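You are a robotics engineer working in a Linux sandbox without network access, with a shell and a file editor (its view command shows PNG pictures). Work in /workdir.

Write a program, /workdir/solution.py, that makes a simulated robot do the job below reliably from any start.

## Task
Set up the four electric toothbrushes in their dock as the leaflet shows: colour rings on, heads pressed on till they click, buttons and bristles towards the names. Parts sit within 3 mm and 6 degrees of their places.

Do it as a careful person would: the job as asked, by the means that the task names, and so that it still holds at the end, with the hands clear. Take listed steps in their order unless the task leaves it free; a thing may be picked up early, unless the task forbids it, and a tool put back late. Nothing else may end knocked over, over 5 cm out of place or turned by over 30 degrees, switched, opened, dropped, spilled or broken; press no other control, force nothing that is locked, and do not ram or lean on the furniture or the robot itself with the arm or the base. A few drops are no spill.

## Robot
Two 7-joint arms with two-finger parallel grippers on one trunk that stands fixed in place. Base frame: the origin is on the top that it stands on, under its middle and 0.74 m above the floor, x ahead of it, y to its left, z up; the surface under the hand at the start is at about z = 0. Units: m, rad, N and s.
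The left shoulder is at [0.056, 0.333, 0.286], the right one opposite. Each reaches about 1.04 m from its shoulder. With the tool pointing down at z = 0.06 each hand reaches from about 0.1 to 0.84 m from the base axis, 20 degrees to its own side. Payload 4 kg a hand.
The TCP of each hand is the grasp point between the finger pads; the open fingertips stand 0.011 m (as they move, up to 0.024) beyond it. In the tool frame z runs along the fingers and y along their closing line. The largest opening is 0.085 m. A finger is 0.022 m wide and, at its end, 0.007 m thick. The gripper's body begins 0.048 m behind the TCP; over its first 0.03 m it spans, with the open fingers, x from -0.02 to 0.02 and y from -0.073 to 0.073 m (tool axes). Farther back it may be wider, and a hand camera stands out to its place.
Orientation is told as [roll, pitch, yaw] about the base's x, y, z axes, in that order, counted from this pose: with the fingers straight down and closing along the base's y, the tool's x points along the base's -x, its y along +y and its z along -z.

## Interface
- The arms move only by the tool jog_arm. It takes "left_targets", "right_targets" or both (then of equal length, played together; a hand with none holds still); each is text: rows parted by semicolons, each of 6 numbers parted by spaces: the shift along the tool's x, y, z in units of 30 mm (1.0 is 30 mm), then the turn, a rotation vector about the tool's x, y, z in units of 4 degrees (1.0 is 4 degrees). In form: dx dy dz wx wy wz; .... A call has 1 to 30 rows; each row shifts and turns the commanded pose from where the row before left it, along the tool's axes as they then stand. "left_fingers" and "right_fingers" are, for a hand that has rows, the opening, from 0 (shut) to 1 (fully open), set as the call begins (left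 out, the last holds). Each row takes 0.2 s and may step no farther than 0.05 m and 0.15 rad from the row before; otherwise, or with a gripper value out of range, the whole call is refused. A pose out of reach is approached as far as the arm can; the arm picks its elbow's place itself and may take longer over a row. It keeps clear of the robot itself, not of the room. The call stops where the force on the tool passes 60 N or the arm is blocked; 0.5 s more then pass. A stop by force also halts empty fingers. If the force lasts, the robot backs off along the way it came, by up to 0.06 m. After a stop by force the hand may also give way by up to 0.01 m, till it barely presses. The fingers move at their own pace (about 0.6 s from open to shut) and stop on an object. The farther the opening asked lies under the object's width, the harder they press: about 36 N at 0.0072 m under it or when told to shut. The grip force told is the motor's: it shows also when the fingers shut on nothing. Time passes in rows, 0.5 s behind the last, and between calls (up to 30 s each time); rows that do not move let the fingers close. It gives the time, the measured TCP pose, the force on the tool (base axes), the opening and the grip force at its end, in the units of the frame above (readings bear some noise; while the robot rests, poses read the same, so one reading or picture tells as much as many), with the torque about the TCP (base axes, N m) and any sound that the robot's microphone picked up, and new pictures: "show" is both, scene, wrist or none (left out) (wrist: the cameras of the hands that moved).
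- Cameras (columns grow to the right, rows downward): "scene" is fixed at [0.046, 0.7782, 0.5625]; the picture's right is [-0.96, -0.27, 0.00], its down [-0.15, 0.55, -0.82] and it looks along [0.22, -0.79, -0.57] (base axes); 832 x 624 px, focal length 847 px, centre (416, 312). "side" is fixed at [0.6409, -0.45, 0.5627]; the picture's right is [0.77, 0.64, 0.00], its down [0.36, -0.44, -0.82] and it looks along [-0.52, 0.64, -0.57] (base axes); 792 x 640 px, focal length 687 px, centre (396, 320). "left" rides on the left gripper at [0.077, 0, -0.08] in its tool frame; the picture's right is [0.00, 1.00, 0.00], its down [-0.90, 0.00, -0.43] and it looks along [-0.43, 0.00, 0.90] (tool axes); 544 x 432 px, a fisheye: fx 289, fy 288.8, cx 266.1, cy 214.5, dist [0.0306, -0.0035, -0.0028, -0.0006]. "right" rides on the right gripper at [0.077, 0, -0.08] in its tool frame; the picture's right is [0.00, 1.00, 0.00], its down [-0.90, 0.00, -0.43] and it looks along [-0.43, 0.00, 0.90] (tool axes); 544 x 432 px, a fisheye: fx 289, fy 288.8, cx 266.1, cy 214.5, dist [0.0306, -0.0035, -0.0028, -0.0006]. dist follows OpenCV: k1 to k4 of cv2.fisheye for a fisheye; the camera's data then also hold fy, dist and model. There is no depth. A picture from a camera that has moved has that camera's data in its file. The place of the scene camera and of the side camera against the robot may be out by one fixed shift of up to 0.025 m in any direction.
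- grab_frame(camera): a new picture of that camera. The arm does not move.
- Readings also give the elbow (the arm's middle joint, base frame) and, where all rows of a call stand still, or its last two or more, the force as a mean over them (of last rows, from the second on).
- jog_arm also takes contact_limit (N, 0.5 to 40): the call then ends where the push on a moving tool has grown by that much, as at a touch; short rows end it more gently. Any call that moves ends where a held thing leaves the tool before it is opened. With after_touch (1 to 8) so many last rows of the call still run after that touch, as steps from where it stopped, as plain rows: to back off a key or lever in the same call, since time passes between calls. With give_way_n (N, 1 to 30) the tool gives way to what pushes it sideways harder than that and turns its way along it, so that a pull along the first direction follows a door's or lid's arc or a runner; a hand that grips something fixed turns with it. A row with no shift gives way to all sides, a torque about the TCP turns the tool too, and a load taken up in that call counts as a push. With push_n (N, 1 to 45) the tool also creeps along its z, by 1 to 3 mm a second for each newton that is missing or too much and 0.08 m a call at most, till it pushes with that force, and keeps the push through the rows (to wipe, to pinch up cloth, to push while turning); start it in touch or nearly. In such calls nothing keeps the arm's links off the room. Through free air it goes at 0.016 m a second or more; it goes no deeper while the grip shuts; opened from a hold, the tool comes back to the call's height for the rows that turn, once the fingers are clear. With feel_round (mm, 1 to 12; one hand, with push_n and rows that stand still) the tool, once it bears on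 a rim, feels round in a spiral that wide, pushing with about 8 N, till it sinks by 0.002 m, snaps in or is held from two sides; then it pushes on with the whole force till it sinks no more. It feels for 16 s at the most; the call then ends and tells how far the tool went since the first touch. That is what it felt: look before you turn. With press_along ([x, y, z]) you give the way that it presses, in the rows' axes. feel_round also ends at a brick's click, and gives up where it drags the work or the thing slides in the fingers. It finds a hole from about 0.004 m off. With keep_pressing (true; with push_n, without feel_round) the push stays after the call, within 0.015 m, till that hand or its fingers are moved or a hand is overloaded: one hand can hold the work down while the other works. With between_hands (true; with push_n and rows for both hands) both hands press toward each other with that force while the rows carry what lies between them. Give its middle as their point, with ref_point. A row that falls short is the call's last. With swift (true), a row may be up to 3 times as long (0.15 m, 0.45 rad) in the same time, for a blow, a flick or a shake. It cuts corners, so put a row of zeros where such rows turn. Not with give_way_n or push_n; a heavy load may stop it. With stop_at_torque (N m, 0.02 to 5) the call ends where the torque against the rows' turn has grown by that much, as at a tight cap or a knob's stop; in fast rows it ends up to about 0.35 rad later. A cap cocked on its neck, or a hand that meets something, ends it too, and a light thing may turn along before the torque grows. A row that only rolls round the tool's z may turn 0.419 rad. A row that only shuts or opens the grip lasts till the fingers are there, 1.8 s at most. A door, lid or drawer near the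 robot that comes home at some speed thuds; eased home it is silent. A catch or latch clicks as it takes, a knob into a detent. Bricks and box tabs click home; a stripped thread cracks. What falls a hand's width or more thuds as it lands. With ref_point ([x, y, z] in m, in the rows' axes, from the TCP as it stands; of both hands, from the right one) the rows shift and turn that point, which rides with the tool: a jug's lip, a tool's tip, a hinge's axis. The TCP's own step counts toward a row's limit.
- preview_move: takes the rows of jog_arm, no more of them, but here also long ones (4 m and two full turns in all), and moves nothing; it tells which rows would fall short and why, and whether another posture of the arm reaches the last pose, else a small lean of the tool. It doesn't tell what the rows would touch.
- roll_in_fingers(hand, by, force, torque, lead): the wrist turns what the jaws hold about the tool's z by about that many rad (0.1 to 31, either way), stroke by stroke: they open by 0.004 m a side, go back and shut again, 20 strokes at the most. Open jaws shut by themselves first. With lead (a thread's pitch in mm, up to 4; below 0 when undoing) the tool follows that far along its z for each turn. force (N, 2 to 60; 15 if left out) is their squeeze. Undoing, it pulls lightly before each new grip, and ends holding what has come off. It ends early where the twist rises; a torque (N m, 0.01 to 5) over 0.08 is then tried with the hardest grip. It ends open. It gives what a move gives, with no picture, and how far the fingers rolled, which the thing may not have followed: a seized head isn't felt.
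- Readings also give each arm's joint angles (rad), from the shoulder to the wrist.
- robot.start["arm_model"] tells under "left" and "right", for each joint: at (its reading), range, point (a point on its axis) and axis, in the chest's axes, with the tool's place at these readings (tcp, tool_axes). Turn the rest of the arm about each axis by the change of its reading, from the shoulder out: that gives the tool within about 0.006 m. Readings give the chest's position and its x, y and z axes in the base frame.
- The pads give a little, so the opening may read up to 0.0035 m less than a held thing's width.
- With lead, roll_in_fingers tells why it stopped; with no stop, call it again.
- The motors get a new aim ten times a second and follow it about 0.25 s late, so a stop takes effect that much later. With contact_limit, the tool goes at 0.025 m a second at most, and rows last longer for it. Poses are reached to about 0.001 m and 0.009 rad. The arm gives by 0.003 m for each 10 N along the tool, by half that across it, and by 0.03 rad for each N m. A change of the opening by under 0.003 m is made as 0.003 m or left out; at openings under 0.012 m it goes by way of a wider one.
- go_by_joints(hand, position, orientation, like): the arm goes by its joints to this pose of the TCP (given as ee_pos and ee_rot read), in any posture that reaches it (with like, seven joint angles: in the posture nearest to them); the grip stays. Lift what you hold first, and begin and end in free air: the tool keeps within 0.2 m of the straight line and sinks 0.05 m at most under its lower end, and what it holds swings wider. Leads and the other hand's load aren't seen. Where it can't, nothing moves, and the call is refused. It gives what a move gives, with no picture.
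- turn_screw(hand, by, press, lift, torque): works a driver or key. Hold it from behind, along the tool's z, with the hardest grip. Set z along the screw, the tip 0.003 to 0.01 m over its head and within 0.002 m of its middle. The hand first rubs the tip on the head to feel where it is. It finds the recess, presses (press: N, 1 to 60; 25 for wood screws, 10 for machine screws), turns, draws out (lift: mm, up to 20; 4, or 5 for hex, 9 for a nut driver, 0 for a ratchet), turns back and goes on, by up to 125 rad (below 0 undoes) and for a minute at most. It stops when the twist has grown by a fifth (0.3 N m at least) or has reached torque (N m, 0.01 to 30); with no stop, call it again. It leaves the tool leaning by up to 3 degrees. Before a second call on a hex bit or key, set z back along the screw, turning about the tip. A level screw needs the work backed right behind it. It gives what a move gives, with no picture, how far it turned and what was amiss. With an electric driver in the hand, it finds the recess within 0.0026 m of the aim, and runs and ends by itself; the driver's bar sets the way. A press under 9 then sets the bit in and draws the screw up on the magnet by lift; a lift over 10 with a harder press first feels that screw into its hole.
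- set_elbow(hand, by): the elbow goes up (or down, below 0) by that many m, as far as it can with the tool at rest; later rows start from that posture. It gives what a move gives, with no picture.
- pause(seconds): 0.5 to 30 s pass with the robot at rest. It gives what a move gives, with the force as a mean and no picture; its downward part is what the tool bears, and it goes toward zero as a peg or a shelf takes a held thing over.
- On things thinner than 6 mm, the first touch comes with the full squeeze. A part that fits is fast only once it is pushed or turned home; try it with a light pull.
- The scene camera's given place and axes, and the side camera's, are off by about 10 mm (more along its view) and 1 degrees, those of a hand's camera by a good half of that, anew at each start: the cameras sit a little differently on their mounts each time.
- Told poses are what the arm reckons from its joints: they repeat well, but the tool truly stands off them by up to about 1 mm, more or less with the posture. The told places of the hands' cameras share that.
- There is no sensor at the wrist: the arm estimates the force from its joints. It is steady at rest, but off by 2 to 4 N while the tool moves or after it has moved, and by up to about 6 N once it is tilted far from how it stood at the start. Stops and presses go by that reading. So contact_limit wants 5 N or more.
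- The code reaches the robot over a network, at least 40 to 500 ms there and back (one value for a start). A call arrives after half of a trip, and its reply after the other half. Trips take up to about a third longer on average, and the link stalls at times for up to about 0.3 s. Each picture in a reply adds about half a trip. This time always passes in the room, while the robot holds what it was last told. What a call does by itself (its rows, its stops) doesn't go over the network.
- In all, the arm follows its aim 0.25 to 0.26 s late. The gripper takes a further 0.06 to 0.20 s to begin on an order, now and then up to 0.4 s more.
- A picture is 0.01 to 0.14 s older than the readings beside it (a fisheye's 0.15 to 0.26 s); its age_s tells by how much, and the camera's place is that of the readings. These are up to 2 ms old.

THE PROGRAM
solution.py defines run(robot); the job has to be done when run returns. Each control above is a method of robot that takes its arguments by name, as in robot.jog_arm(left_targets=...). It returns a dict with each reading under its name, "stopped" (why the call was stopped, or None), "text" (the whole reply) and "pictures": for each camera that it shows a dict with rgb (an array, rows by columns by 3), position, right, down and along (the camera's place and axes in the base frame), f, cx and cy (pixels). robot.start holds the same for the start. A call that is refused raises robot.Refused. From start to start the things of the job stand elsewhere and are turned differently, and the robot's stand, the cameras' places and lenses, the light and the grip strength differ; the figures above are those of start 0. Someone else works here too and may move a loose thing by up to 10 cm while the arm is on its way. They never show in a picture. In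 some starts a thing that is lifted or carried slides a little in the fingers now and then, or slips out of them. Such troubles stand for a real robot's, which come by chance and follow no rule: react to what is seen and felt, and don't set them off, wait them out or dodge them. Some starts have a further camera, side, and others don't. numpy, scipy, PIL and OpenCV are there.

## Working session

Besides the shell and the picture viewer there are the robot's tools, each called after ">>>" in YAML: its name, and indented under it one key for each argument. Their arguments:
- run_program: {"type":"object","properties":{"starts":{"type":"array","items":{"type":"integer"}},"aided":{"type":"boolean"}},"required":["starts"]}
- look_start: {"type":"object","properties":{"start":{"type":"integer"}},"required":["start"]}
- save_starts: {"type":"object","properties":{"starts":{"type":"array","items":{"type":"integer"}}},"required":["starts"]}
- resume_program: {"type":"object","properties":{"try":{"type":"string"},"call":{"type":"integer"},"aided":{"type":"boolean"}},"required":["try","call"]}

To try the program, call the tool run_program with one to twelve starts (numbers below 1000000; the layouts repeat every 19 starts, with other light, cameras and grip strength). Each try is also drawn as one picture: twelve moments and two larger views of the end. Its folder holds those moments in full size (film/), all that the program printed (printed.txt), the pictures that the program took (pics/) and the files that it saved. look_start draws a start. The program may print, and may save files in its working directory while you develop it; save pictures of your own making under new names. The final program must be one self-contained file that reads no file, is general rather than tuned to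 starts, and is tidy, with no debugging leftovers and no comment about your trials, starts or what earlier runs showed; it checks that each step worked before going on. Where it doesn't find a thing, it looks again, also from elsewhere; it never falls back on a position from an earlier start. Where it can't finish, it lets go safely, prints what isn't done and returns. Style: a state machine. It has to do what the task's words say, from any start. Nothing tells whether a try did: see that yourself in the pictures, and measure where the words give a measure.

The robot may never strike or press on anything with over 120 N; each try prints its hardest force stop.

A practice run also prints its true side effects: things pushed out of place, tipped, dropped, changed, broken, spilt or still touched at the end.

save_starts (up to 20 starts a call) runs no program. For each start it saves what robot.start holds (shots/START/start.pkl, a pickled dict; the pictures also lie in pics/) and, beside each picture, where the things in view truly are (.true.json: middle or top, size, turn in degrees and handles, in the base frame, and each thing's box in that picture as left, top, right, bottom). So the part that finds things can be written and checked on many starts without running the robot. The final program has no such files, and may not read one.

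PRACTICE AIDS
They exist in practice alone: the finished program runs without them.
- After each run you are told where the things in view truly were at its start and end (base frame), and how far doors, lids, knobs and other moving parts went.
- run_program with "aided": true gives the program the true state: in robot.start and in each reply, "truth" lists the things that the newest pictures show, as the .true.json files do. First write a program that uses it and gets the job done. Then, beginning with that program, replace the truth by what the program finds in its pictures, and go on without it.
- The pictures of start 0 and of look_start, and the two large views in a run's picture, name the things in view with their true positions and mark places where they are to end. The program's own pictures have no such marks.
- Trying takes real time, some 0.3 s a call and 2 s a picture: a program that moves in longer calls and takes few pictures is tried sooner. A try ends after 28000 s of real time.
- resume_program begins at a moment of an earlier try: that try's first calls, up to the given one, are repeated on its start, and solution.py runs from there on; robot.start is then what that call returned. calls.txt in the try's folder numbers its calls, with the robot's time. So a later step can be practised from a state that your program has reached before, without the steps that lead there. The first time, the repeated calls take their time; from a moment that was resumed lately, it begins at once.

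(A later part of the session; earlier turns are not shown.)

```bash
cd /workdir; cat -n src/g_parts.py
```

```text
     1	
     2	
     3	# ---------------------------------------------------------------- the parts
     4	
     5	YAWS = np.radians(np.arange(0, 360, 15))
     6	STEEP_PITCHES = np.radians([0, -15, 15, -30, 30, -45, 45, -60, 60])
     7	FLAT_PITCHES = np.radians([-45, 45, -55, 55, -65, 65, -75, 75, -90, 90])
     8	CROSS_PITCHES = np.concatenate([STEEP_PITCHES + math.pi / 2, STEEP_PITCHES - math.pi / 2])
     9	
    10	
    11	def probe_table(*groups):
    12	    """Probes as colours and rows of point, offset across the line of sight, and weight (below 0: not that colour)."""
    13	    rows = [(colour, [*point, aside, weight]) for colour, points, offsets, weight in groups
    14	            for point in points for aside in offsets]
    15	    return np.array([colour for colour, _ in rows]), np.array([row for _, row in rows])
    16	
    17	
    18	def on_axis(*heights):
    19	    return np.outer(heights, UP)
    20	
    21	
    22	class Part:
    23	    """One of the things to be put in place; pose is where it was last seen.
    24	
    25	    Each kind of part tells:
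    26	      bulk                  capsules along its axis (from, to, radius)
    27	      span, balance         its length, and the height of its centre of mass
    28	      hold, lying_holds     the heights at which it is taken when it stands and when it lies
    29	      width, opening, bite  its width there, how far the fingers open for it, and how deep their pads bite
    30	      play                  how far it may swing in the fingers, about each of its axes
    31	      seat                  the height of its seat over the socket's floor
    32	      entry, snug           how far above the seat it can still be stuck, and how far above it is surely in
    33	      perches               the heights above the seat at which it may come to rest
    34	      twists                the cost of each of the YAWS as a twist in the seat
    35	      rolls                 the turns about its axis that look different
    36	      odds                  the odds that it stands on the table, stands on the dock or the holder, and lies
    37	      outline, probes       its edges, and its colours as it stands and as it lies
    38	    """
    39	
    40	    rolls = perches = (0.0,)
    41	    yaw_doubt, roll_doubt, worth_a_look = 0.0, 1e-4, False
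    42	
    43	    def __init__(self, slot):
    44	        self.slot = slot
    45	        self.pose = None
    46	        self.lost, self.missed = True, False
    47	        self.tries = 0
    48	        self.doubted = []
    49	
    50	    def settle(self, pose):
    51	        """Notes the part at a new place."""
    52	        self.pose, self.lost = pose, False
    53	        self.views = []
    54	
    55	    def doubt(self):
    56	        """Notes that the part was not borne out where it seemed to be."""
    57	        self.doubted.append(self.middle)
    58	        self.lost = True
    59	
    60	    def gripped(self):
    61	        """Notes that the fingers have shut on the part."""
    62	
    63	    def released(self, pose):
    64	        self.pose = pose
    65	
    66	    def looseness(self, narrowing):
    67	        """How far the part may have slid down (the likeliest first) and how far it may have swung about each axis,
    68	        in fingers that have closed by that much since they took it."""
    69	        return (0.0, 0.0025, 0.005, 0.008), self.play
    70	
    71	    @property
    72	    def radius(self):
    73	        return self.bulk[0][2]
    74	
    75	    @property
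    76	    def middle(self):
    77	        return self.pose[0] + self.balance * self.pose[1][:, 2]
    78	
    79	    @property
    80	    def upright(self):
    81	        return self.pose[1][2, 2] > 0.9
    82	
    83	    @property
    84	    def plumb(self):
    85	        return self.pose[1][2, 2] > math.cos(math.radians(4))
    86	
    87	    def capsules(self, pose):
    88	        return [(pose[0] + low * pose[1][:, 2], pose[0] + high * pose[1][:, 2], radius)
    89	                for low, high, radius in self.bulk]
    90	
    91	    def lowest(self, pose):
    92	        return min(min(start[2], end[2]) - radius for start, end, radius in self.capsules(pose))
    93	
    94	    def solid(self, pose):
    95	        space = Space()
    96	        for capsule in self.capsules(pose):
    97	            space.add_capsule(*capsule)
    98	        return space
    99	
   100	    def spheres(self, pose):
   101	        return np.array([[*centre, radius + 0.004] for start, end, radius in self.capsules(pose)
   102	                         for centre in np.linspace(start, end, 2 + int(length(end - start) / 0.015))])
   103	
   104	    def resemblance(self, views, positions, axes, upright, cover=None, alone=True):
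   105	        """How much the pictures look as if the part were at each pose, and how much of it they show, summed.
   106	
   107	        With alone, the same shade of its colour beside the pose counts against it.
   108	        """
   109	        colours, table = self.probes if upright else self.lying_probes
   110	        points = positions[:, None] + table[:, :3] @ inverse(axes)
   111	        inside, outside = np.maximum(table[:, 4], 0), np.maximum(-table[:, 4], 0) * alone
   112	        total, shown = np.zeros((2, len(positions)))
   113	        for view in views:
   114	            probes = points + table[:, 3:4] * unit(np.cross(points - view.place, axes[..., None, :, 2]))
   115	            seen, tints, like = view.sees(probes), view.tints(probes), np.zeros(probes.shape[:2])
   116	            if cover:
   117	                seen &= ~cover.hides(view.place, probes.reshape(-1, 3)).reshape(seen.shape)
   118	            score = 1.0
   119	            for colour in set(colours):
   120	                mine = colours == colour
   121	                like[:, mine] = likeness(tints[:, mine], colour)
   122	                score = score * ((like * seen) @ (inside * mine)) / (seen @ (inside * mine) + 1e-6)
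   123	            spill = (like * seen) @ outside / np.maximum(seen @ outside, 1)
   124	            if not upright:
   125	                shade = (like * seen * tints[..., 2]) @ inside / ((like * seen) @ inside + 1e-6)
   126	                same = like * ramp(0.2 - np.abs(tints[..., 2] - shade[:, None]), 0.2)
   127	                same = np.where(view.shows(view.project(probes), 1), same * (0.5 + 0.5 * seen), 1)
   128	                spill = 1.6 * same @ outside / max(outside.sum(), 1)
   129	            share = seen @ inside / inside.sum()
   130	            total += share * score * np.maximum(1 - spill, 0)
   131	            shown += share
   132	        return total, shown
   133	
   134	    def likelihood(self, views, pose):
   135	        """How much of a find is left, from 0 to 1, after a look for details that the probes leave out."""
   136	        return 1.0
   137	
   138	    def merit(self, fit):
   139	        """How well the edges and the colours bear out a fit of the part."""
   140	        views = [edges.view for edges in fit.edges]
   141	        colours = [self.resemblance(views, fit.pose[0][None], fit.pose[1], upright)[0] for upright in (True, False)]
   142	        return fit.strength * math.sqrt(fit.support) * (1 + np.sum(colours) / len(views))
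   143	
   144	    def grips(self, anyhow):
   145	        """The tool's poses in the part's frame, in rows by yaw, and the cost of each.
   146	
   147	        With anyhow, they need not be fit for bringing a lying part upright.
   148	        """
   149	        up = self.pose[1][2]
   150	        if self.upright:
   151	            choices = YAWS, STEEP_PITCHES, [self.hold]
   152	        elif anyhow:
   153	            holds = self.balance + max(0.8 * self.balance - 0.004, 0) * np.array([0, -0.5, 0.5, -1, 1])
   154	            choices = YAWS + math.atan2(up[1], up[0]), CROSS_PITCHES, holds
   155	        else:
   156	            choices = YAWS + math.atan2(up[1], up[0]), FLAT_PITCHES, self.lying_holds
   157	        yaw, pitch, hold = grid(*choices).T.reshape(3, len(YAWS), -1)
   158	        axes = tool_axes(yaw, pitch)
   159	        ahead, aside, down = np.moveaxis(up @ axes, -1, 0)
   160	        spare = (self.hold if self.upright else self.radius) - 0.002
   161	        share = np.minimum(spare / (0.011 * np.abs(ahead) + self.bite * np.abs(down) + 1e-9), 1)
   162	        pad = np.stack([-0.011 * (1 - share) * np.sign(ahead.round(1)), 0 * share, 0.0235 - self.bite * share], -1)
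   163	        position = hold[..., None] * UP - apply(axes, pad)
   164	        body = hand_spheres(self.opening)
   165	        body = body[body[:, 2] < -0.05]
   166	        centres = position[..., None, :] + body[:, :3] @ inverse(axes)
   167	        clear = self.solid((np.zeros(3), np.eye(3))).distance(centres) > body[:, 3]
   168	        usable = (np.abs(aside) < 0.2) & (down < -0.45) & clear.all(-1)
   169	        slant = np.arccos(np.clip(-down, -1, 1)) if anyhow else np.abs(pitch)
   170	        return (position, axes), np.where(usable, 2.0 * slant + (hold != hold[0, 0]), np.inf)
   171	
   172	
   173	class Handle(Part):
   174	    bulk = ((0.0135, 0.115, 0.0135), (0.115, 0.138, 0.0105), (0.138, 0.167, 0.004))
   175	    span, balance, odds = SHAFT_TOP, 0.069, (1, 0.5, 1)
   176	    hold, width, bite, opening = 0.111, 0.0256, 0.0065, 0.042
   177	    lying_holds, play = (0.111, 0.058, 0.015), (0.008, 0.035, 0)
   178	    seat, entry, snug = 0.0, RIM_TOP - DOCK_TOP, 0.010
   179	    twists = np.where(YAWS == 0, 0, 6 + np.abs(wrap(YAWS)))
   180	    outline = staticmethod(handle_outline)
   181	
   182	    def __init__(self, slot):
   183	        super().__init__(slot)
   184	        colour = BRUSHES[slot][0]
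   185	        self.name = colour + " handle"
   186	        self.telltale = PANEL_STEPS[colour]
   187	        self.moved_laden = False
   188	        self.probes = probe_table((colour, on_axis(0.118, 0.130, 0.105, 0.022, 0.010), [0], 1),
   189	                                  (colour, on_axis(0.045, 0.080), [-0.009, 0.009], 0.5),
   190	                                  (colour, on_axis(0.020, 0.060, 0.110), [-0.021, 0.021], -1))
   191	        self.lying_probes = probe_table((colour, on_axis(0.022, 0.116, 0.012, 0.126), [-0.004, 0.004], 1),
   192	                                        (colour, on_axis(0.045, 0.069, 0.093), [-0.009, 0.009], 0.5),
   193	                                        (colour, on_axis(0.020, 0.053, 0.085, 0.118), [-0.023, 0.023], -1),
   194	                                        (colour, on_axis(-0.014, 0.152), [-0.008, 0.008], -1))
   195	
   196	    def settle(self, pose):
   197	        super().settle(pose)
   198	        self.yaw_doubt = math.inf
   199	        self.votes = np.zeros(len(YAWS))
   200	        self.looks = 0
   201	
   202	    def released(self, pose):
   203	        """Its front is to be checked again where it now stands."""
   204	        self.pose, self.looks = pose, 0
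   205	        self.yaw_doubt += 0.08
   206	        self.votes *= min(1, 4 / max(self.votes.max(), 1))
   207	
   208	    def looseness(self, narrowing):
   209	        """The fingers close further as the handle's taper slides down between them."""
   210	        if narrowing < 0.0002:
   211	            return (0.0,), self.play
   212	        likeliest = np.interp(narrowing, (0.0007, 0.0012, 0.003), (0.0, 0.018, 0.025))
   213	        return sorted(np.arange(0, 0.032, 0.003), key=lambda sag: abs(sag - likeliest)), (0.04, 0.04, 0)
   214	
   215	    @property
   216	    def worth_a_look(self):
   217	        return self.upright and self.yaw_doubt > math.radians(2) and self.looks < 5
   218	
   219	    def read_front(self, view, position, cover):
   220	        """Takes in what a picture, which shows the handle at that position, tells of the way that it faces."""
   221	        self.votes += self._votes(view, position, cover)
   222	        best, distance = self.votes.argmax(), length(view.place - position - BUTTON[2] * self.pose[1][:, 2])
   223	        if self.votes[best] < 3:
   224	            self.yaw_doubt = math.inf
   225	        if self.votes[best] < 3 or distance > 0.43:
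   226	            return
   227	        if self.votes[best] > self.votes[[-1, 0, 1]].max() + 1 or math.isinf(self.yaw_doubt):
   228	            self._spin(YAWS[best])
   229	            self.votes, self.yaw_doubt = np.roll(self.votes, -best), 0.15
   230	        axes = self.pose[1]
   231	        fit = Fit(lambda eye: np.concatenate([handle_outline(eye), panel_outline(eye)]), (position, axes), [view],
   232	                  (0.001, 0.001, 0.001, 0.003, 0.003, 0.15), 1 / distance, cover, axes)
   233	        panel = Fit(panel_outline, fit.pose, [view], (1e-5,) * 6, 1.5, cover)
   234	        if panel.count >= 8 and panel.support > 0.55:
   235	            spin, doubt = fit.change[5], math.hypot(fit.doubt[5], 0.01)
   236	            share = self.yaw_doubt ** 2 / (self.yaw_doubt ** 2 + doubt ** 2)
   237	            self._spin(share * spin)
   238	            self.yaw_doubt = max(doubt * math.sqrt(share), abs(spin) * min(share, 1 - share), 0.015)
   239	
   240	    def _spin(self, angle):
   241	        self.pose = self.pose[0], self.pose[1] @ about_z(angle)
   242	
   243	    def _votes(self, view, position, cover):
   244	        """For each turn of the handle, how much the picture speaks for a panel there."""
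   245	        spokes = apply(self.pose[1] @ about_z(np.radians(np.arange(0, 360, 5))), FRONT)
   246	        levels = np.outer([PANEL_TOP - 0.005, PANEL_TOP + 0.005], self.pose[1][:, 2])
   247	        points = position + 0.0135 * spokes[:, None] + levels
   248	        sight = view.place - points[:, 0]
   249	        head_on = (unit(sight) * spokes).sum(1)
   250	        hidden = cover.hides(view.place, points.reshape(-1, 3)).reshape(points.shape[:2]) | ~view.sees(points)
   251	        plain = ~hidden.any(1) & (head_on > max(0.45 * head_on.max(), 0.14))
   252	        weight = plain * np.clip(0.5 * head_on / length(sight), 0, 1) ** 2
   253	        contrast = (view.tints(points[:, 0]) - view.tints(points[:, 1])) @ self.telltale
   254	        return ndimage.convolve1d(weight * np.clip(4 * (contrast - 1), -1, 1), np.ones(15), mode="wrap")[::3]
   255	
   256	
   257	class Ring(Part):
   258	    bulk = ((0.0039, 0.0041, RING_OUTER),)
   259	    span, balance, odds = RING_HEIGHT, RING_HEIGHT / 2, (1, 0.9, 0.7)
   260	    hold, width, bite, opening = 0.006, 0.0164, 0.0065, 0.030
   261	    lying_holds, play = (RING_HEIGHT / 2,), (0.008, 0.07, 0)
   262	    seat, entry, snug = SHOULDER, SHAFT_TOP - SHOULDER, 0.004
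   263	    twists = np.zeros(len(YAWS))
   264	    outline = staticmethod(ring_outline)
   265	
   266	    def __init__(self, slot):
   267	        super().__init__(slot)
   268	        colour = BRUSHES[slot][1]
   269	        self.name = colour + " ring"
   270	        self.probes = probe_table((colour, 0.0072 * circle(8) + 0.006 * UP, [0], 1),
   271	                                  (colour, 0.018 * circle(8) + 0.004 * UP, [0], -1))
   272	        self.lying_probes = probe_table((colour, 0.0072 * circle(8) + 0.004 * UP, [0], 1),
   273	                                        (colour, on_axis(0.004), [-0.016, 0.016], -1),
   274	                                        (colour, on_axis(-0.010, 0.018), [-0.004, 0.004], -1))
   275	
   276	
   277	class Head(Part):
   278	    bulk = ((0.007, 0.060, 0.007), (0.068, 0.070, 0.0085))
   279	    span, balance, odds = HEAD_LENGTH, HEAD_LENGTH / 2, (0.6, 0.4, 1)
   280	    hold, width, bite, opening = DISC_AT, 0.0132, 0.0085, 0.026
   281	    lying_holds, play = (0.018, 0.036), (0.05, 0.04, 0.15)
   282	    seat, entry, snug = NECK_TOP, SHAFT_TOP - NECK_TOP, 0.017
   283	    twists = np.where(YAWS == 0, 0, np.inf)
   284	    rolls, perches = YAWS[::2], (0.0, 0.005, 0.010, 0.015)
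   285	    outline = staticmethod(head_outline)
   286	    probes = probe_table(("bristle", on_axis(DISC_AT + 0.001) + 0.008 * FRONT, [-0.002, 0.002], 2),
   287	                         ("white", on_axis(DISC_AT + 0.003), [-0.002, 0.002], 1),
   288	                         ("white", on_axis(0.025, 0.050), [0], 0.5),
   289	                         ("bristle", on_axis(DISC_AT) - 0.003 * FRONT, [-0.018, 0.018], -1))
   290	    lying_probes = probe_table(("white", on_axis(0.020, 0.057, 0.011, 0.029, 0.038, 0.048), [0], 1),
   291	                               ("white", on_axis(0.010, 0.029, 0.048, 0.067), [-0.013, 0.013], -1),
   292	                               ("white", on_axis(-0.009, 0.086), [0], -1))
   293	
   294	    def __init__(self, slot):
   295	        super().__init__(slot)
   296	        self.name = f"head of the {BRUSHES[slot][0]} brush"
   297	        self.pressed = self.home = False
   298	
   299	    def settle(self, pose):
   300	        super().settle(pose)
   301	        self.roll_doubt = 0.3
   302	
   303	    def gripped(self):
   304	        self.pressed = self.home = False
   305	
   306	    def released(self, pose):
   307	        self.pose, self.roll_doubt = pose, 0.1
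   308	
   309	    def looseness(self, narrowing):
   310	        """The fingers close further if the head has gone up between them, so that they hold its stem."""
   311	        sags, play = super().looseness(narrowing)
   312	        return (*sags, *np.arange(-0.01, -0.06, -0.005)) if narrowing > 0.0008 else sags, play
   313	
   314	    def likelihood(self, views, pose):
   315	        """Much that is white and thin looks like a lying head, but for the bristles."""
   316	        tuft = compose(pose, (np.concatenate([0.005 * circle(12), 0.009 * circle(12)]) + DISC_AT * UP, np.eye(3)))[0]
   317	        bristles = max((likeness(view.tints(tuft), "bristle") * view.sees(tuft)).max() for view in views)
   318	        return 1.0 if self.upright else 0.45 + 0.55 * bristles
   319	
   320	    def grips(self, anyhow):
   321	        """A standing head is pinched by the edge of its disc, a lying one by its stem."""
   322	        grips, cost = super().grips(anyhow)
   323	        return grips, cost + np.where(self.upright & (np.abs(grips[1][..., 1] @ FRONT) > 0.1), np.inf, 0)
```

```bash
cd /workdir; cat -n src/c_hand.py; cat dev/stub.py; cat dev/drive.py
```

```text
     1	# ---------------------------------------------------------------- motion
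     2	
     3	class Hand:
     4	    """One arm with its gripper and camera."""
     5	
     6	    def __init__(self, robot, side):
     7	        self.robot, self.side = robot, side
     8	        self.chain = Chain(robot.start, side)
     9	        self.inward = -1 if side == "left" else 1
    10	        self.rest = np.array([0.3 * self.inward, -0.4, 0, 0.4, 0, 1.6, 0]) * self.chain.signs
    11	        self.resting = False
    12	        self.mount = np.zeros(3), np.eye(3)
    13	        self.table_tint = np.array([0.31, -0.29, 4.6])
    14	        self.offsets = []
    15	        self.note(robot.start)
    16	        self.aim = self.pose
    17	
    18	    def note(self, reply):
    19	        """Takes in the readings of a reply; poses are told in the frame that the camera's place is told in."""
    20	        read = {key[len(self.side) + 1:]: value for key, value in reply.items() if key.startswith(self.side + "_")}
    21	        self.joints = np.array(read["joint angles"])
    22	        self.opening = read["width"]
    23	        self.force = np.array(read.get("mean force", read["force"]))
    24	        self.clicked = any(line.startswith("heard") and ("snap" in line or "click" in line)
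    25	                           for line in reply.get("text", "").splitlines())
    26	        position = np.array(read["ee_pos"])
    27	        axes = Rotation.from_euler("xyz", read["ee_rot"]).as_matrix() @ TOOL_DOWN
    28	        picture = reply.get("pictures", {}).get(self.side)
    29	        if picture is not None:
    30	            self.view = View(picture, self)
    31	            seen_position, seen_axes = self.view.tool
    32	            self.offsets.append([*(seen_position - position), *turn_of(seen_axes @ axes.T)])
    33	        offset = np.median(self.offsets[-9:], 0) if self.offsets else np.zeros(6)
    34	        self.pose = position + offset[:3], turn(offset[3:]) @ axes
    35	
    36	    def _rows(self, pose, step):
    37	        start, start_axes = self.aim
    38	        shift, spin = pose[0] - start, turn_of(start_axes.T @ pose[1])
    39	        count = max(1, math.ceil(length(shift) / step), math.ceil(length(spin) / min(0.14, 6 * step)))
    40	        return [[*shift @ start_axes @ turn(spin * i / count) / count / 0.03, *np.degrees(spin / count) / 4]
    41	                for i in range(count)]
    42	
    43	    def _targets(self, rows):
    44	        return {self.side + "_targets": "; ".join(" ".join(f"{value:.5f}" for value in row) for row in rows)}
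    45	
    46	    def _call(self, control, **arguments):
    47	        """Tells whether the call ended at a touch that it was to stop at; any other stop is trouble."""
    48	        try:
    49	            reply = control(**arguments)
    50	        except self.robot.Refused as refusal:
    51	            raise Refusal(f"a move was refused: {refusal}") from None
    52	        self.note(reply)
    53	        stopped = reply["stopped"]
    54	        if stopped:
    55	            self.aim = self.pose
    56	            if not ("contact_limit" in arguments and "asked" in stopped):
    57	                raise Trouble(stopped)
    58	        return bool(stopped)
    59	
    60	    def can_reach(self, pose):
    61	        return "fall short" not in self.robot.preview_move(**self._targets(self._rows(pose, 0.045)))["text"]
    62	
    63	    def glide(self, pose, step=0.035, touch=None, look=False):
    64	        """Goes straight to a pose. With touch, ends at that force and tells whether it did."""
    65	        rows = self._rows(pose, step) + [[0] * 6] * (3 if look else 0)
    66	        for i in range(0, len(rows), 30):
    67	            options = {"contact_limit": touch} if touch else {}
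    68	            if look and i + 30 >= len(rows):
    69	                options["show"] = "wrist"
    70	            if self._call(self.robot.jog_arm, **self._targets(rows[i:i + 30]), **options):
    71	                return True
    72	        astray = length(self.pose[0] - pose[0]) > 0.002 or length(turn_of(self.pose[1].T @ pose[1])) > 0.02
    73	        self.aim = self.pose if astray else pose
    74	        return False
    75	
    76	    def wait(self):
    77	        self._call(self.robot.jog_arm, **self._targets([[0] * 6] * 3))
    78	
    79	    def look(self):
    80	        self._call(self.robot.jog_arm, **self._targets([[0] * 6] * 2), show="wrist")
    81	
    82	    def fingers(self, opening):
    83	        self._call(self.robot.jog_arm, **self._targets([[0] * 6]), **{self.side + "_fingers": opening / OPEN})
    84	
    85	    def open_wide(self):
    86	        if self.opening < OPEN - 0.001:
    87	            self.fingers(OPEN)
    88	
    89	    def push_home(self, floor, force):
    90	        """Pushes straight down in small steps, up to that force or down to that height; tells whether it clicked."""
    91	        start, unloaded = self.pose[0], self.force[2]
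    92	        clicked = self.clicked
    93	        while not clicked and self.force[2] - unloaded < force and self.pose[0][2] > floor:
    94	            drift = (self.pose[0] - start) * (1, 1, 0)
    95	            goal = self.aim[0] - 0.6 * drift - 0.002 * UP, self.aim[1]
    96	            self._call(self.robot.jog_arm, **self._targets(self._rows(goal, 0.001) + [[0] * 6] * 2))
    97	            self.aim, clicked = goal, self.clicked
    98	        eased = raised(self.aim, 0.0003 * max(self.force[2] - unloaded, 0))
    99	        self._call(self.robot.jog_arm, **self._targets(self._rows(eased, 0.004)))
   100	        self.aim = eased
   101	        return clicked
   102	
   103	    def travel(self, goal, space, spheres):
   104	        """Goes to a posture by a clear way that keeps as high over the table as its ends allow."""
   105	        tips, tools, _, _ = self.chain.forward(np.array([self.joints, goal]))
   106	        lowest = (tips[:, 2:] + tools[:, 2] @ spheres[:, :3].T - spheres[:, 3]).min()
   107	        space = Space(space)
   108	        space.add_box(np.zeros(3), np.eye(3), (2, 2, min(lowest - 0.015, CRUISE - 0.025)))
   109	        stops = self.chain.route(self.joints, goal, space, spheres)
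   110	        self.resting = False
   111	        for start, end in zip(stops, stops[1:]):
   112	            self._swing(start, end)
   113	        if length(self.pose[0] - tips[1]) > 0.02:
   114	            raise Trouble("the arm did not get where it was sent")
   115	        self.resting = goal is self.rest
   116	
   117	    def _swing(self, start, end):
   118	        """Goes along a line in joint space, in legs along which the tool goes nearly straight.
   119	
   120	        A long leg that the robot refuses is halved; a short one is done as a glide.
   121	        """
   122	        tips, tools, _, _ = self.chain.forward(np.linspace(start, end, 13))
   123	        sags = min(tips[0, 2], tips[-1, 2]) - tips[:, 2].min() > 0.02
   124	        if length(tips - np.linspace(tips[0], tips[-1], 13)).max() < 0.1 and not sags:
   125	            angles = Rotation.from_matrix(tools[-1] @ TOOL_DOWN).as_euler("xyz")
   126	            try:
   127	                self._call(self.robot.go_by_joints, hand=self.side, position=tips[-1].tolist(),
   128	                           orientation=angles.tolist(), like=end.tolist())
   129	                self.aim = self.pose
   130	                return
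   131	            except Refusal:
   132	                if np.abs(end - start).max() < 0.7:
   133	                    self.glide((tips[-1], tools[-1]))
   134	                    return
   135	        self._swing(start, (start + end) / 2)
   136	        self._swing((start + end) / 2, end)
import sys
sys.path.insert(0,'/workdir/dev')
from drive import drive
def run(robot): drive(robot)
"""Dev wrapper: logs each state and compares with the truth when aided."""
import time,pickle,os,traceback
import numpy as np, math
import k
from k import *
from harness import Tap
def tname(part):
    return {Handle:BRUSHES[part.slot][0]+' toothbrush handle',Ring:BRUSHES[part.slot][1]+' brush ring',Head:'fresh brush head'}[type(part)]
def tpose(part,truth):
    c=[t for t in truth or [] if t['name']==tname(part)]
    if not c or part.pose is None: return None
    mid=part.pose[0]+part.pose[1][:,2]*{Handle:0.085,Ring:0.004,Head:0.0385}[type(part)]+(part.pose[1]@FRONT*0.002 if type(part) is Head else 0)
    t=min(c,key=lambda t:length(np.array(t['centre'])-mid)); return t,mid
def perr(part,truth):
    r=tpose(part,truth)
    if r is None: return '?'
    t,mid=r; d=(mid-t['centre'])*1000; a=np.degrees(wrap(yaw_of(part.pose[1])-np.radians(t['yaw'])))
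    return f"({d[0]:.0f},{d[1]:.0f},{d[2]:.0f}"+('' if type(part) is Ring else f",{a:.0f}°")+(f",tilt{t['tilt']}/{np.degrees(math.acos(min(1,part.pose[1][2,2]))):.0f}" if t['tilt']>1 else '')+')'
def short(p): return '-' if p is None else type(p).__name__[:2]+str(p.slot)
class Dev(Job):
    def __init__(s,robot):
        s.tap=robot; super().__init__(robot); s.f=open('log.txt','w'); s.t0=time.time(); s.snap=open('snap.pkl','wb'); s.line=[]
        import cfg; s.drops=cfg.drops(np.random.default_rng(int(abs(robot.start['left_ee_pos'][0]+robot.start['right_ee_pos'][1])*1e4)+cfg.SEED))
        for p in s.scene.parts: p.tries=2*cfg.RESUME
    def log(s,*a): print(*a,file=s.f,flush=True)
    def see(s,pose=None):
        st=dict(dock=s.scene.dock,holder=s.scene.holder,parts=[dict(p.__dict__,probes=None,lying_probes=None,views=None) for p in s.scene.parts],held=s.scene.held and s.scene.parts.index(s.scene.held),grip=s.grip,first_grip=s.first_grip,mount={h.side:h.mount for h in s.hands},state=s.state.name,part=s.part and s.scene.parts.index(s.part))
        try: v=super().see(pose)
        finally: pickle.dump((s.tap.n,st),s.snap); s.snap.flush()
        if s.scene.held: s.log(f'   #{s.tap.n} held {perr(s.part,s.tap.truth)} grip {(s.grip[0]*1000).round(1)}')
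        return v
    def step(s,state):
        import cfg
        if state is State.CHOOSE and cfg.STOP and s.scene.dock and all(isinstance(p,Head) for p in s.scene.undone()): return State.FINISH
        s.state=state; t=time.time(); c=time.process_time(); n=s.tap.n
        if s.scene.held and state in (State.CARRY,State.INSERT) and (s.scene.parts.index(s.part),state.name) in s.drops:
            s.drops.remove((s.scene.parts.index(s.part),state.name)); s.hand.fingers(s.part.width+0.008); s.hand.fingers(0); s.log(f'#{s.tap.n} SABOTAGE {short(s.part)} before {state.name}')
        try: nx=super().step(state)
        except Trouble as e:
            s.log(f'#{n}-{s.tap.n} {state.name} {short(s.part)} TROUBLE {e}'); print(f'#{s.tap.n}',end=' '); raise
        x=''; T=s.tap.truth
        if state in (State.CHOOSE,State.CLEAR) and nx in (State.GRASP,State.SWEEP): x=f'{s.plan.hand.side} cost {s.plan.cost:.1f} pitch {np.degrees(math.acos(min(1,-(s.plan.origin[1]@s.plan.grip[1])[2,2]))):.0f}{"L"*s.plan.lying} rise {s.plan.lift[2]:.2f}{"S"*int(abs(s.plan.lift[0])>0)} aside {getattr(s.plan,"aside",None)}'
        if state is State.SWEEP: x=f'stroke {s.plan.stroke*1000}'
        if state in (State.SURVEY,State.SEARCH,State.VERIFY): x=' '.join(short(p)+('LOST' if p.lost else perr(p,T)) for p in s.scene.parts)
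        if state is State.INSPECT: x=' '.join(f'{short(p)}{perr(p,T)}d{np.degrees(p.yaw_doubt):.1f}' for p in s.scene.parts[:4] if not p.lost)
        if state is State.INSERT: x=f'gap {(compose(s.hand.pose,s.grip)[0][2]-s.plan.end(0)[0][2])*1000:.1f} F {s.hand.force}'
        if state in (State.PRESS,State.TAMP): x=f'home {s.part.home}'
        if state is State.RELEASE: x=perr(s.part,T)
        s.log(f'#{n}-{s.tap.n} {state.name} {short(s.part)} {x} [{time.time()-t:.0f}s cpu{time.process_time()-c:.1f}]')
        return nx
def drive(robot):
    np.set_printoptions(precision=1,suppress=True,linewidth=200)
    robot=Tap(robot); j=Dev(robot)
    import cfg
    if cfg.NOSWEEP:
        def no(s,*a): s.cost=math.inf
        Sweeping.__init__=no
    if getattr(cfg,'HIDE',None) is not None:
        ol=j.scene.locate
        def loc(part,views,spots):
            if part is j.scene.parts[cfg.HIDE]: part.lost=True; return 0
            return ol(part,views,spots)
        j.scene.locate=loc
    om=j.scene.measure
    def m(part,view,doubt=0.006,stays=False):
        r=om(part,view,doubt,stays)
        if not stays: j.log(f'   #{robot.n} measure {short(part)} {r} {perr(part,robot.truth)} d{np.degrees(part.yaw_doubt):.1f}')
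        return r
    j.scene.measure=m
    try: j.run()
    except Exception: j.log(traceback.format_exc()); print(traceback.format_exc()[-600:])
    print(f'{time.time()-j.t0:.0f}s cpu {time.process_time():.0f} calls {robot.n}')
```

```bash
cd /workdir; cat -n src/h_scene.py | sed -n 1,330p
```

```text
     1	
     2	
     3	# ---------------------------------------------------------------- the scene
     4	
     5	LEANS = 0.17 * circle(12)
     6	MOST_TRIES = 20
     7	
     8	
     9	def camera_mast():
    10	    mast = Space()
    11	    mast.add_capsule((0, 0, 0.09), (-0.17, 0, 0.8), 0.018)
    12	    mast.add_capsule((0, 0, 0.01), (0, 0, 0.02), 0.045)
    13	    mast.add_box((-0.0175, 0, 0.075), np.eye(3), (0.0925, 0.03, 0.025))
    14	    return mast
    15	
    16	
    17	class Scene:
    18	    """What is known of the table and the things on it."""
    19	
    20	    def __init__(self, hands):
    21	        self.hands = hands
    22	        self.parts = [kind(slot) for kind in (Handle, Ring, Head) for slot in range(4)]
    23	        self.held, self.ignored = None, []
    24	        self.setbacks = 0
    25	        self.dock = self.holder = self.table = None
    26	        self.screens = camera_mast()
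    27	        self.room = Space()
    28	        self.room.add_box((0.6, 0, 0), np.eye(3), (0.45, 1, 0.27))
    29	        self.room.add_box((0.9, 0, 0), np.eye(3), (0.33, 1, 0.55))
    30	
    31	    # ---- solid things
    32	
    33	    def slabs(self, lowered=0.004):
    34	        """The dock and the holder, a little lower than they are, so that the fingertips may come down to them."""
    35	        space = Space()
    36	        if self.dock:
    37	            space.add_box(*self.dock, (*DOCK_HALF, DOCK_TOP - lowered))
    38	            space.add_box(*self.holder, (*HOLDER_HALF, HOLDER_TOP - lowered))
    39	            for socket in SOCKETS:
    40	                for half in ((0.018, 0.007), (0.007, 0.018), (0.014, 0.014)):
    41	                    space.add_box(*compose(self.dock, (socket, np.eye(3))), (*half, RIM_TOP - DOCK_TOP))
    42	            for peg in compose(self.holder, (PEGS, np.eye(3)))[0]:
    43	                space.add_capsule(peg, peg + 0.014 * UP, 0.003)
    44	        return space
    45	
    46	    def others(self, *but):
    47	        """The parts that stand about, but for the given ones."""
    48	        return self.cover(self.held, *self.ignored, *but)
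    49	
    50	    def cover(self, *but):
    51	        """The parts, held or not, that may hide the given ones."""
    52	        return Space(*(part.solid(part.pose) for part in self.parts if not part.lost and part not in but))
    53	
    54	    def without(self, handles):
    55	        """The scene as it would be with those handles gone."""
    56	        scene = copy.copy(self)
    57	        scene.ignored = [part for handle in handles for part in (handle, *self.riders(handle))]
    58	        return scene
    59	
    60	    def obstacles(self, hand, *but, resting=True):
    61	        """All that the hand has to keep clear of, with the other arm at rest or as it stands.
    62	
    63	        A lost part that has not been searched for may have fallen into its seat. The hands do not go behind the mast.
    64	        """
    65	        space = Space(self.screens, self.room, self.slabs(), self.others(*but))
    66	        space.add_box((-0.6, 0, 0), np.eye(3), (0.45, 0.15, 1.5))
    67	        for part in self.parts:
    68	            if part.lost and not part.missed and self.dock and (not part.seat or self.seated(self.parts[part.slot])):
    69	                seat = compose(self.dock, (SOCKETS[part.slot] + (part.seat + max(part.perches)) * UP, np.eye(3)))
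    70	                space = Space(space, part.solid(seat))
    71	        other, = (each for each in self.hands if each is not hand)
    72	        for start, end, radius in other.chain.links(other.rest if resting and not other.resting else other.joints):
    73	            space.add_capsule(start, end, radius + 0.02 * (start[2] > 0.1))
    74	        return space
    75	
    76	    def columns(self):
    77	        space = Space(self.screens)
    78	        for hand in self.hands:
    79	            space.add_capsule(*hand.chain.links(hand.rest)[0])
    80	        return space
    81	
    82	    # ---- taking in pictures
    83	
    84	    def take(self, hand):
    85	        """The hand's newest picture, with a note of what stood in its way."""
    86	        view = hand.view
    87	        view.arms = Space()
    88	        for each in self.hands:
    89	            for link in each.chain.links(each.joints)[:4 if each is hand else 6]:
    90	                view.arms.add_capsule(*link)
    91	        view.screen(Space(view.arms, self.screens))
    92	        return view
    93	
    94	    def chart(self, views):
    95	        """Finds the furniture, and how the cameras sit on the hands; tells whether all was found."""
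    96	        for hand in self.hands:
    97	            sight_fingers([view for view in views if view.hand is hand])
    98	        dock = find_dock(views, None, calibrating=True)
    99	        leaflet, holder = find_leaflet(views, None), find_holder(views, None)
   100	        if not (dock and leaflet and holder):
   101	            return False
   102	        self.dock, self.holder = dock, holder
   103	        slope = np.array([0, LEAFLET_DEPTH, LEAFLET_TOP])
   104	        tilt = turn((math.atan2(LEAFLET_TOP, LEAFLET_DEPTH), 0, 0))
   105	        self.screens = camera_mast()
   106	        self.screens.add_box(*compose(leaflet, (slope / 2 - 0.004 * tilt[:, 2], tilt)),
   107	                             (LEAFLET_HALF, length(slope) / 2, 0.004))
   108	        self.screens.add_box(*compose(leaflet, (-0.1 * FRONT, np.eye(3))), (LEAFLET_HALF, 0.1, 0.004))
   109	        for view in views:
   110	            view.screen(Space(view.arms, self.screens))
   111	        self._chart_room(views, leaflet)
   112	        return True
   113	
   114	    def _chart_room(self, views, leaflet):
   115	        """Notes the table, the wall behind it, and whatever else covers much of it, which is taken to be tall."""
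   116	        share, count = top_view(views, "table", 0.0)
   117	        bare = largest_patch((share * count > 0.8) & (share > 0.3))
   118	        way, far = find_wall(bare, leaflet)
   119	        across, behind, _ = np.moveaxis((CELLS - leaflet[0]) @ leaflet[1], -1, 0)
   120	        tall = ~bare & (CELLS @ way > far - 0.35) & (Space(self.columns(), self.slabs()).distance(CELLS) > 0.06)
   121	        tall &= (np.abs(across) > LEAFLET_HALF + 0.12) | (behind > 0.3)
   122	        tall = cv2.morphologyEx(tall.astype(np.uint8), cv2.MORPH_OPEN, disc(0.035)) > 0
   123	        gap = ndimage.distance_transform_edt(~tall) * CELL - 0.025
   124	        reach = np.min([length(CELLS - hand.chain.foot) for hand in self.hands], 0)
   125	        self.table = hull_of(bare) & (CELLS @ way < far - 0.02) & ~tall & (reach < 0.8)
   126	        self.room = Space()
   127	        self.room.fields = [lambda points: far - 0.01 - points @ way,
   128	                            lambda points: np.maximum(gap[cell_of(points)], points[:, 2] - 0.55)]
   129	
   130	    def ground(self, points):
   131	        """The height of the table, the holder, the dock or a socket's rim under each point."""
   132	        height = np.zeros(points.shape[:-1])
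   133	        blocks = [(self.holder, HOLDER_HALF, 0.018, HOLDER_TOP), (self.dock, DOCK_HALF, 0.027, DOCK_TOP)]
   134	        blocks += [(compose(self.dock, (socket, np.eye(3))), (0.0186, 0.0186), 0.0186, RIM_TOP) for socket in SOCKETS]
   135	        for (position, axes), half, corner, top in blocks:
   136	            beyond = np.abs((points - position) @ axes[:, :2]) - half + corner
   137	            height[length(np.maximum(beyond, 0)) < corner] = top
   138	        return height
   139	
   140	    def laid(self, part, middles, yaws):
   141	        """The poses in which the part lies on its two highest supports, with its middle over each point."""
   142	        ways = about_z(yaws)[..., 0]
   143	        steps = np.append(np.linspace(-1, -0.1, 6) * part.balance, np.linspace(0.1, 1, 6) * (part.span - part.balance))
   144	        bulk = np.array(part.bulk)
   145	        radii = np.interp(steps + part.balance, bulk[:, :2].ravel(), np.repeat(bulk[:, 2], 2))
   146	        lift = self.ground(middles[:, None] + steps[:, None] * ways[:, None]) + radii
   147	        behind, ahead = grid(np.arange(6), np.arange(6, 12)).T
   148	        slope = (lift[:, ahead] - lift[:, behind]) / (steps[ahead] - steps[behind])
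   149	        height = lift[:, behind] - slope * steps[behind]
   150	        best = np.arange(len(ways)), (height - 1e-3 * np.abs(slope)).argmax(1)
   151	        axes = frame_along(unit(ways + np.outer(slope[best].clip(-0.5, 0.5), UP)))
   152	        return np.column_stack([middles[:, :2], height[best]]) - part.balance * axes[..., 2], axes
   153	
   154	    def spots(self, views):
   155	        """The places on the table, the dock and the holder where something may be."""
   156	        share, count = top_view(views, "table", 0.0)
   157	        odd = cv2.dilate(((share < 0.55) & (count > 0)).astype(np.uint8), disc(0.005)) > 0
   158	        spots = CELLS[odd & self.table]
   159	        spots = spots[np.minimum(self.columns().distance(spots), self.columns().distance(spots + 0.04 * UP)) > 0.005]
   160	        return spots + np.outer(self.ground(spots), UP)
   161	
   162	    def locate(self, part, views, spots):
   163	        """Looks for a lost part in the seats made for it, on the table, on the dock and on the holder.
   164	
   165	        Tells how sure the find is, from 0 to 1.
   166	        """
   167	        last, fallen = part.pose, part.pose is not None or part.tries > 1
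   168	        seen = [view.past(self.cover(part, self.parts[part.slot])) for view in views]
   169	        found = [(0, None)]
   170	        for odds, poses in self._seats(part, fallen):
   171	            found += [(odds * sureness, pose) for sureness, pose in self._candidates(part, seen, *poses, alone=False)]
   172	        for odds, seen, poses in self._haunts(part, views, spots, fallen):
   173	            if max(sureness for sureness, _ in found) > (0.6 if fallen else 0.45):
   174	                break
   175	            found += [(odds * sureness, pose) for sureness, pose in self._candidates(part, seen, *poses)]
   176	        sureness, pose = max(found, key=lambda candidate: candidate[0])
   177	        if sureness > 0.12:
   178	            part.settle(pose)
   179	            part.views, part.missed = views[-3:], False
   180	        else:
   181	            part.pose, part.lost = last, True
   182	        return sureness
   183	
   184	    def _seats(self, part, fallen):
   185	        """The odds and the poses of the part on a peg, in a socket or on its handle, where it may also lean."""
   186	        handle = self.parts[part.slot]
   187	        if isinstance(part, Head):
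   188	            yield 1.0, every(compose(self.holder, (PEGS, np.eye(3)))[0], self.holder[1] @ about_z([0, math.pi]))
   189	        if fallen and (part is handle or not handle.lost):
   190	            places, axes = compose(self.dock, (SOCKETS, np.eye(3))) if part is handle else compose(
   191	                handle.pose, (on_axis(*part.perches) + part.seat * UP, np.eye(3)))
   192	            stances = axes @ about_z(part.rolls)
   193	            yield 1.0, every(places, stances)
   194	            yield 0.75 if part is handle else 1.0, every(places, np.concatenate(turn(LEANS)[:, None] @ stances))
   195	
   196	    def _haunts(self, part, views, spots, fallen):
   197	        """Where else the part may be: the odds, the pictures as they count there, and the poses."""
   198	        dots = Space()
   199	        for dot in compose(self.dock, (DOTS, np.eye(3)))[0]:
   200	            dots.add_capsule(dot, dot + 0.001 * UP, 0.005)
   201	        on_table, on_slab, lying = part.odds
   202	        for odds, level, cover in ((on_table, spots[:, 2] == 0, self.slabs(0.001)), (on_slab, spots[:, 2] > 0, dots)):
   203	            seen = [view.past(Space(self.cover(part), cover)) for view in views]
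   204	            yield odds, seen, every(spots[level], about_z(part.rolls))
   205	        if fallen:
   206	            seen = [view.past(Space(self.cover(part), dots, self.slabs(0.008))) for view in views]
   207	            positions, axes = self.laid(part, *every(spots, np.radians(np.arange(0, 180, 10))))
   208	            colours, table = part.lying_probes
   209	            ends = positions[:, None] + table[[0, 2], :3] @ inverse(axes)
   210	            like = sum(likeness(view.tints(ends), colours[0]) * view.sees(ends) for view in seen).max(1)
   211	            yield lying, seen, (positions[like > 0.4], axes[like > 0.4])
   212	
   213	    def _candidates(self, part, views, positions, axes, alone=True):
   214	        """The likeliest of the poses, refined, each with how sure it is (0 to 1)."""
   215	        def score(positions, axes):
   216	            total, shown = part.resemblance(views, positions, axes, upright, alone=alone)
   217	            return total / (shown + 0.15 * len(views) + 0.1)
   218	
   219	        if not len(positions):
   220	            return []
   221	        upright, middles = axes[0, 2, 2] > 0.9, positions + part.balance * axes[..., 2]
   222	        trust = 0.6 ** sum(length(middles - place) < 0.03 for place in part.doubted) * np.ones(len(middles))
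   223	        scores = trust * np.concatenate([score(positions[i:i + 5000], axes[i:i + 5000])
   224	                                         for i in range(0, len(positions), 5000)])
   225	        nearby = grid(*[np.arange(-2, 3) * CELL / 4] * 2, [0.0]) * alone
   226	        found = []
   227	        while len(found) < 6 and scores.max() > max([0.08] + [1.2 * sureness for sureness, _ in found]):
   228	            best = scores.argmax()
   229	            finer = score(positions[best] + nearby, axes[best])
   230	            part.settle((positions[best] + nearby[finer > 0.95 * finer.max()].mean(0), axes[best]))
   231	            fit = self.fit(part, views, 0.006)
   232	            found.append((trust[best] * finer.max() * fit.support * part.likelihood(views, fit.pose), fit.pose))
   233	            scores[length((middles - middles[best])[:, :2]) < 0.025] = 0
   234	        return found
   235	
   236	    def fit(self, part, views, doubt):
   237	        """The part's pose where it rests, as the pictures' edges tell it."""
   238	        reach = np.clip(250 * doubt / min(length(view.place - part.middle) for view in views), 2, 10)
   239	        cover = Space(self.cover(part), self.columns())
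   240	        if not part.upright:
   241	            return self._fit_lying(part, views, doubt, reach, cover)
   242	        if isinstance(part, Head) and part.pose[0][2] > SHOULDER:
   243	            return self._fit_perched(part, views, reach, cover)
   244	        lean = 0.003 if part.plumb else 0.05
   245	        spread = doubt, doubt, 0.0005, lean, lean, part.roll_doubt
   246	        fits = []
   247	        for shift in (0 * UP, *(doubt * circle(6))):
   248	            pose = part.pose[0] + shift, part.pose[1]
   249	            fits.append(Fit(part.outline, pose, views, spread, reach, cover, pivot=part.middle + shift))
   250	            if fits[0].support > 0.55:
   251	                break
   252	        return max(fits, key=lambda fit: fit.strength * (1.15 if fit is fits[0] else 1))
   253	
   254	    def _fit_perched(self, head, views, reach, cover):
   255	        """Tries a head that is on its shaft leaning every way."""
   256	        position = np.append(self.goal(head)[0][:2], head.pose[0][2])
   257	        leans = turn(np.concatenate([[0 * UP], 0.07 * circle(6), 0.15 * circle(12)]))
   258	        spread = 0.0007, 0.0007, 0.002, 0.03, 0.03, head.roll_doubt
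   259	        return max((Fit(head.outline, (position, axes), views, spread, min(reach, 4), cover)
   260	                    for axes in (head.pose[1], *leans @ about_z(yaw_of(head.pose[1])))), key=head.merit)
   261	
   262	    def _fit_lying(self, part, views, doubt, reach, cover):
   263	        """Tries a lying part slid along and rolled, and either way round unless it is well known.
   264	
   265	        Pictures from several sides may also tell that it leans on something other than the dock or the holder.
   266	        """
   267	        def attempt(pose, rise):
   268	            spread = doubt, rise, doubt, rise / part.balance, 0.03 + 0.4 * doubt / part.balance, part.roll_doubt
   269	            return Fit(part.outline, pose, views, spread, reach, cover, frame_along(pose[1][:, 2]),
   270	                       pose[0] + part.balance * pose[1][:, 2])
   271	
   272	        way = part.pose[1][:, 2]
   273	        slides, flips = grid(np.array([0, -0.08, 0.08]) * part.span, [0, math.pi] if doubt > 0.003 else [0]).T
   274	        positions, frames = self.laid(part, part.middle + np.outer(slides, way), math.atan2(way[1], way[0]) + flips)
   275	        rises = 0.001 + 0.15 * np.abs(positions[:, 2] + part.balance * frames[:, 2, 2] - part.radius)
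   276	        best = max((attempt((position, axes @ about_z(roll)), rise)
   277	                    for position, axes, rise in zip(positions, frames, rises) for roll in part.rolls[::3]),
   278	                   key=part.merit)
   279	        if len(views) > 1:
   280	            free = max((attempt(pose, 0.008) for pose in (part.pose, best.pose)), key=part.merit)
   281	            if part.merit(free) > 1.2 * part.merit(best) and part.lowest(free.pose) > -0.002:
   282	                return free
   283	        return best
   284	
   285	    def measure(self, part, view, doubt=0.006, stays=False):
   286	        """Refines the part's pose, or with stays only its turn; tells whether the picture bore the part out.
   287	
   288	        The answer is None where the picture shows too little of it, or too pale edges, to tell.
   289	        """
   290	        views = [view] if part.upright else part.views[-2:] + [view]
   291	        fit = self.fit(part, views, doubt)
   292	        newest = fit.agrees[len(fit.agrees) - len(fit.edges[-1].points):]
   293	        if newest.sum() < max(20, 0.35 * len(newest)):
   294	            pale = isinstance(part, Head) and part.upright and self._colours(part, view) > 0.6
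   295	            return False if len(newest) > 40 and not pale else None
   296	        part.views = views
   297	        if not stays:
   298	            part.pose = fit.pose
   299	        if isinstance(part, Handle) and part.upright:
   300	            part.read_front(view, fit.pose[0], self.cover(part))
   301	        elif isinstance(part, Head) and part.upright:
   302	            part.roll_doubt = max(fit.doubt[5], 0.06)
   303	        return True
   304	
   305	    def measure_dock(self, view):
   306	        """Refines the dock's pose on one picture, or finds it anew; the answer is like that of measure."""
   307	        fit = Fit(lambda eye: np.concatenate([dock_outline(eye), dock_body_outline(eye)]), self.dock, [view],
   308	                  (0.004, 0.004, 0.0003, 0.001, 0.001, 0.02), 5, self.cover())
   309	        dock = fit.pose if fit.support > 0.35 and fit.count > 20 else find_dock([view], self.cover())
   310	        self._move_dock(dock or self.dock)
   311	        return True if dock else False if fit.shown > 90 else None
   312	
   313	    def _move_dock(self, dock):
   314	        """Notes the dock's new pose; what is seated in it goes along."""
   315	        motion = compose(dock, undo(self.dock))
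   316	        for part in [part for part in self.parts if self.seated(part) and part is not self.held]:
   317	            part.pose = compose(motion, part.pose)
   318	        self.dock = dock
   319	
   320	    def measure_seated(self, handle, view):
   321	        """Refines where a handle stands within the little play that its socket leaves it."""
   322	        socket = self.goal(handle)[0]
   323	        handle.pose = Fit(handle_outline, (socket, about_z(yaw_of(handle.pose[1]))), [view],
   324	                          (0.0007, 0.0007, 0.0003, 0.002, 0.002, 1e-4), 2.5, self.cover(handle)).pose
   325	
   326	    def follow_slabs(self, views):
   327	        """Finds the dock and the holder anew if the pictures show that they are not where they were."""
   328	        if self._gone(dock_outline, self.dock, views):
   329	            self._move_dock(find_dock(views, self.cover()) or self.dock)
   330	        if self._gone(holder_outline, self.holder, views):
```

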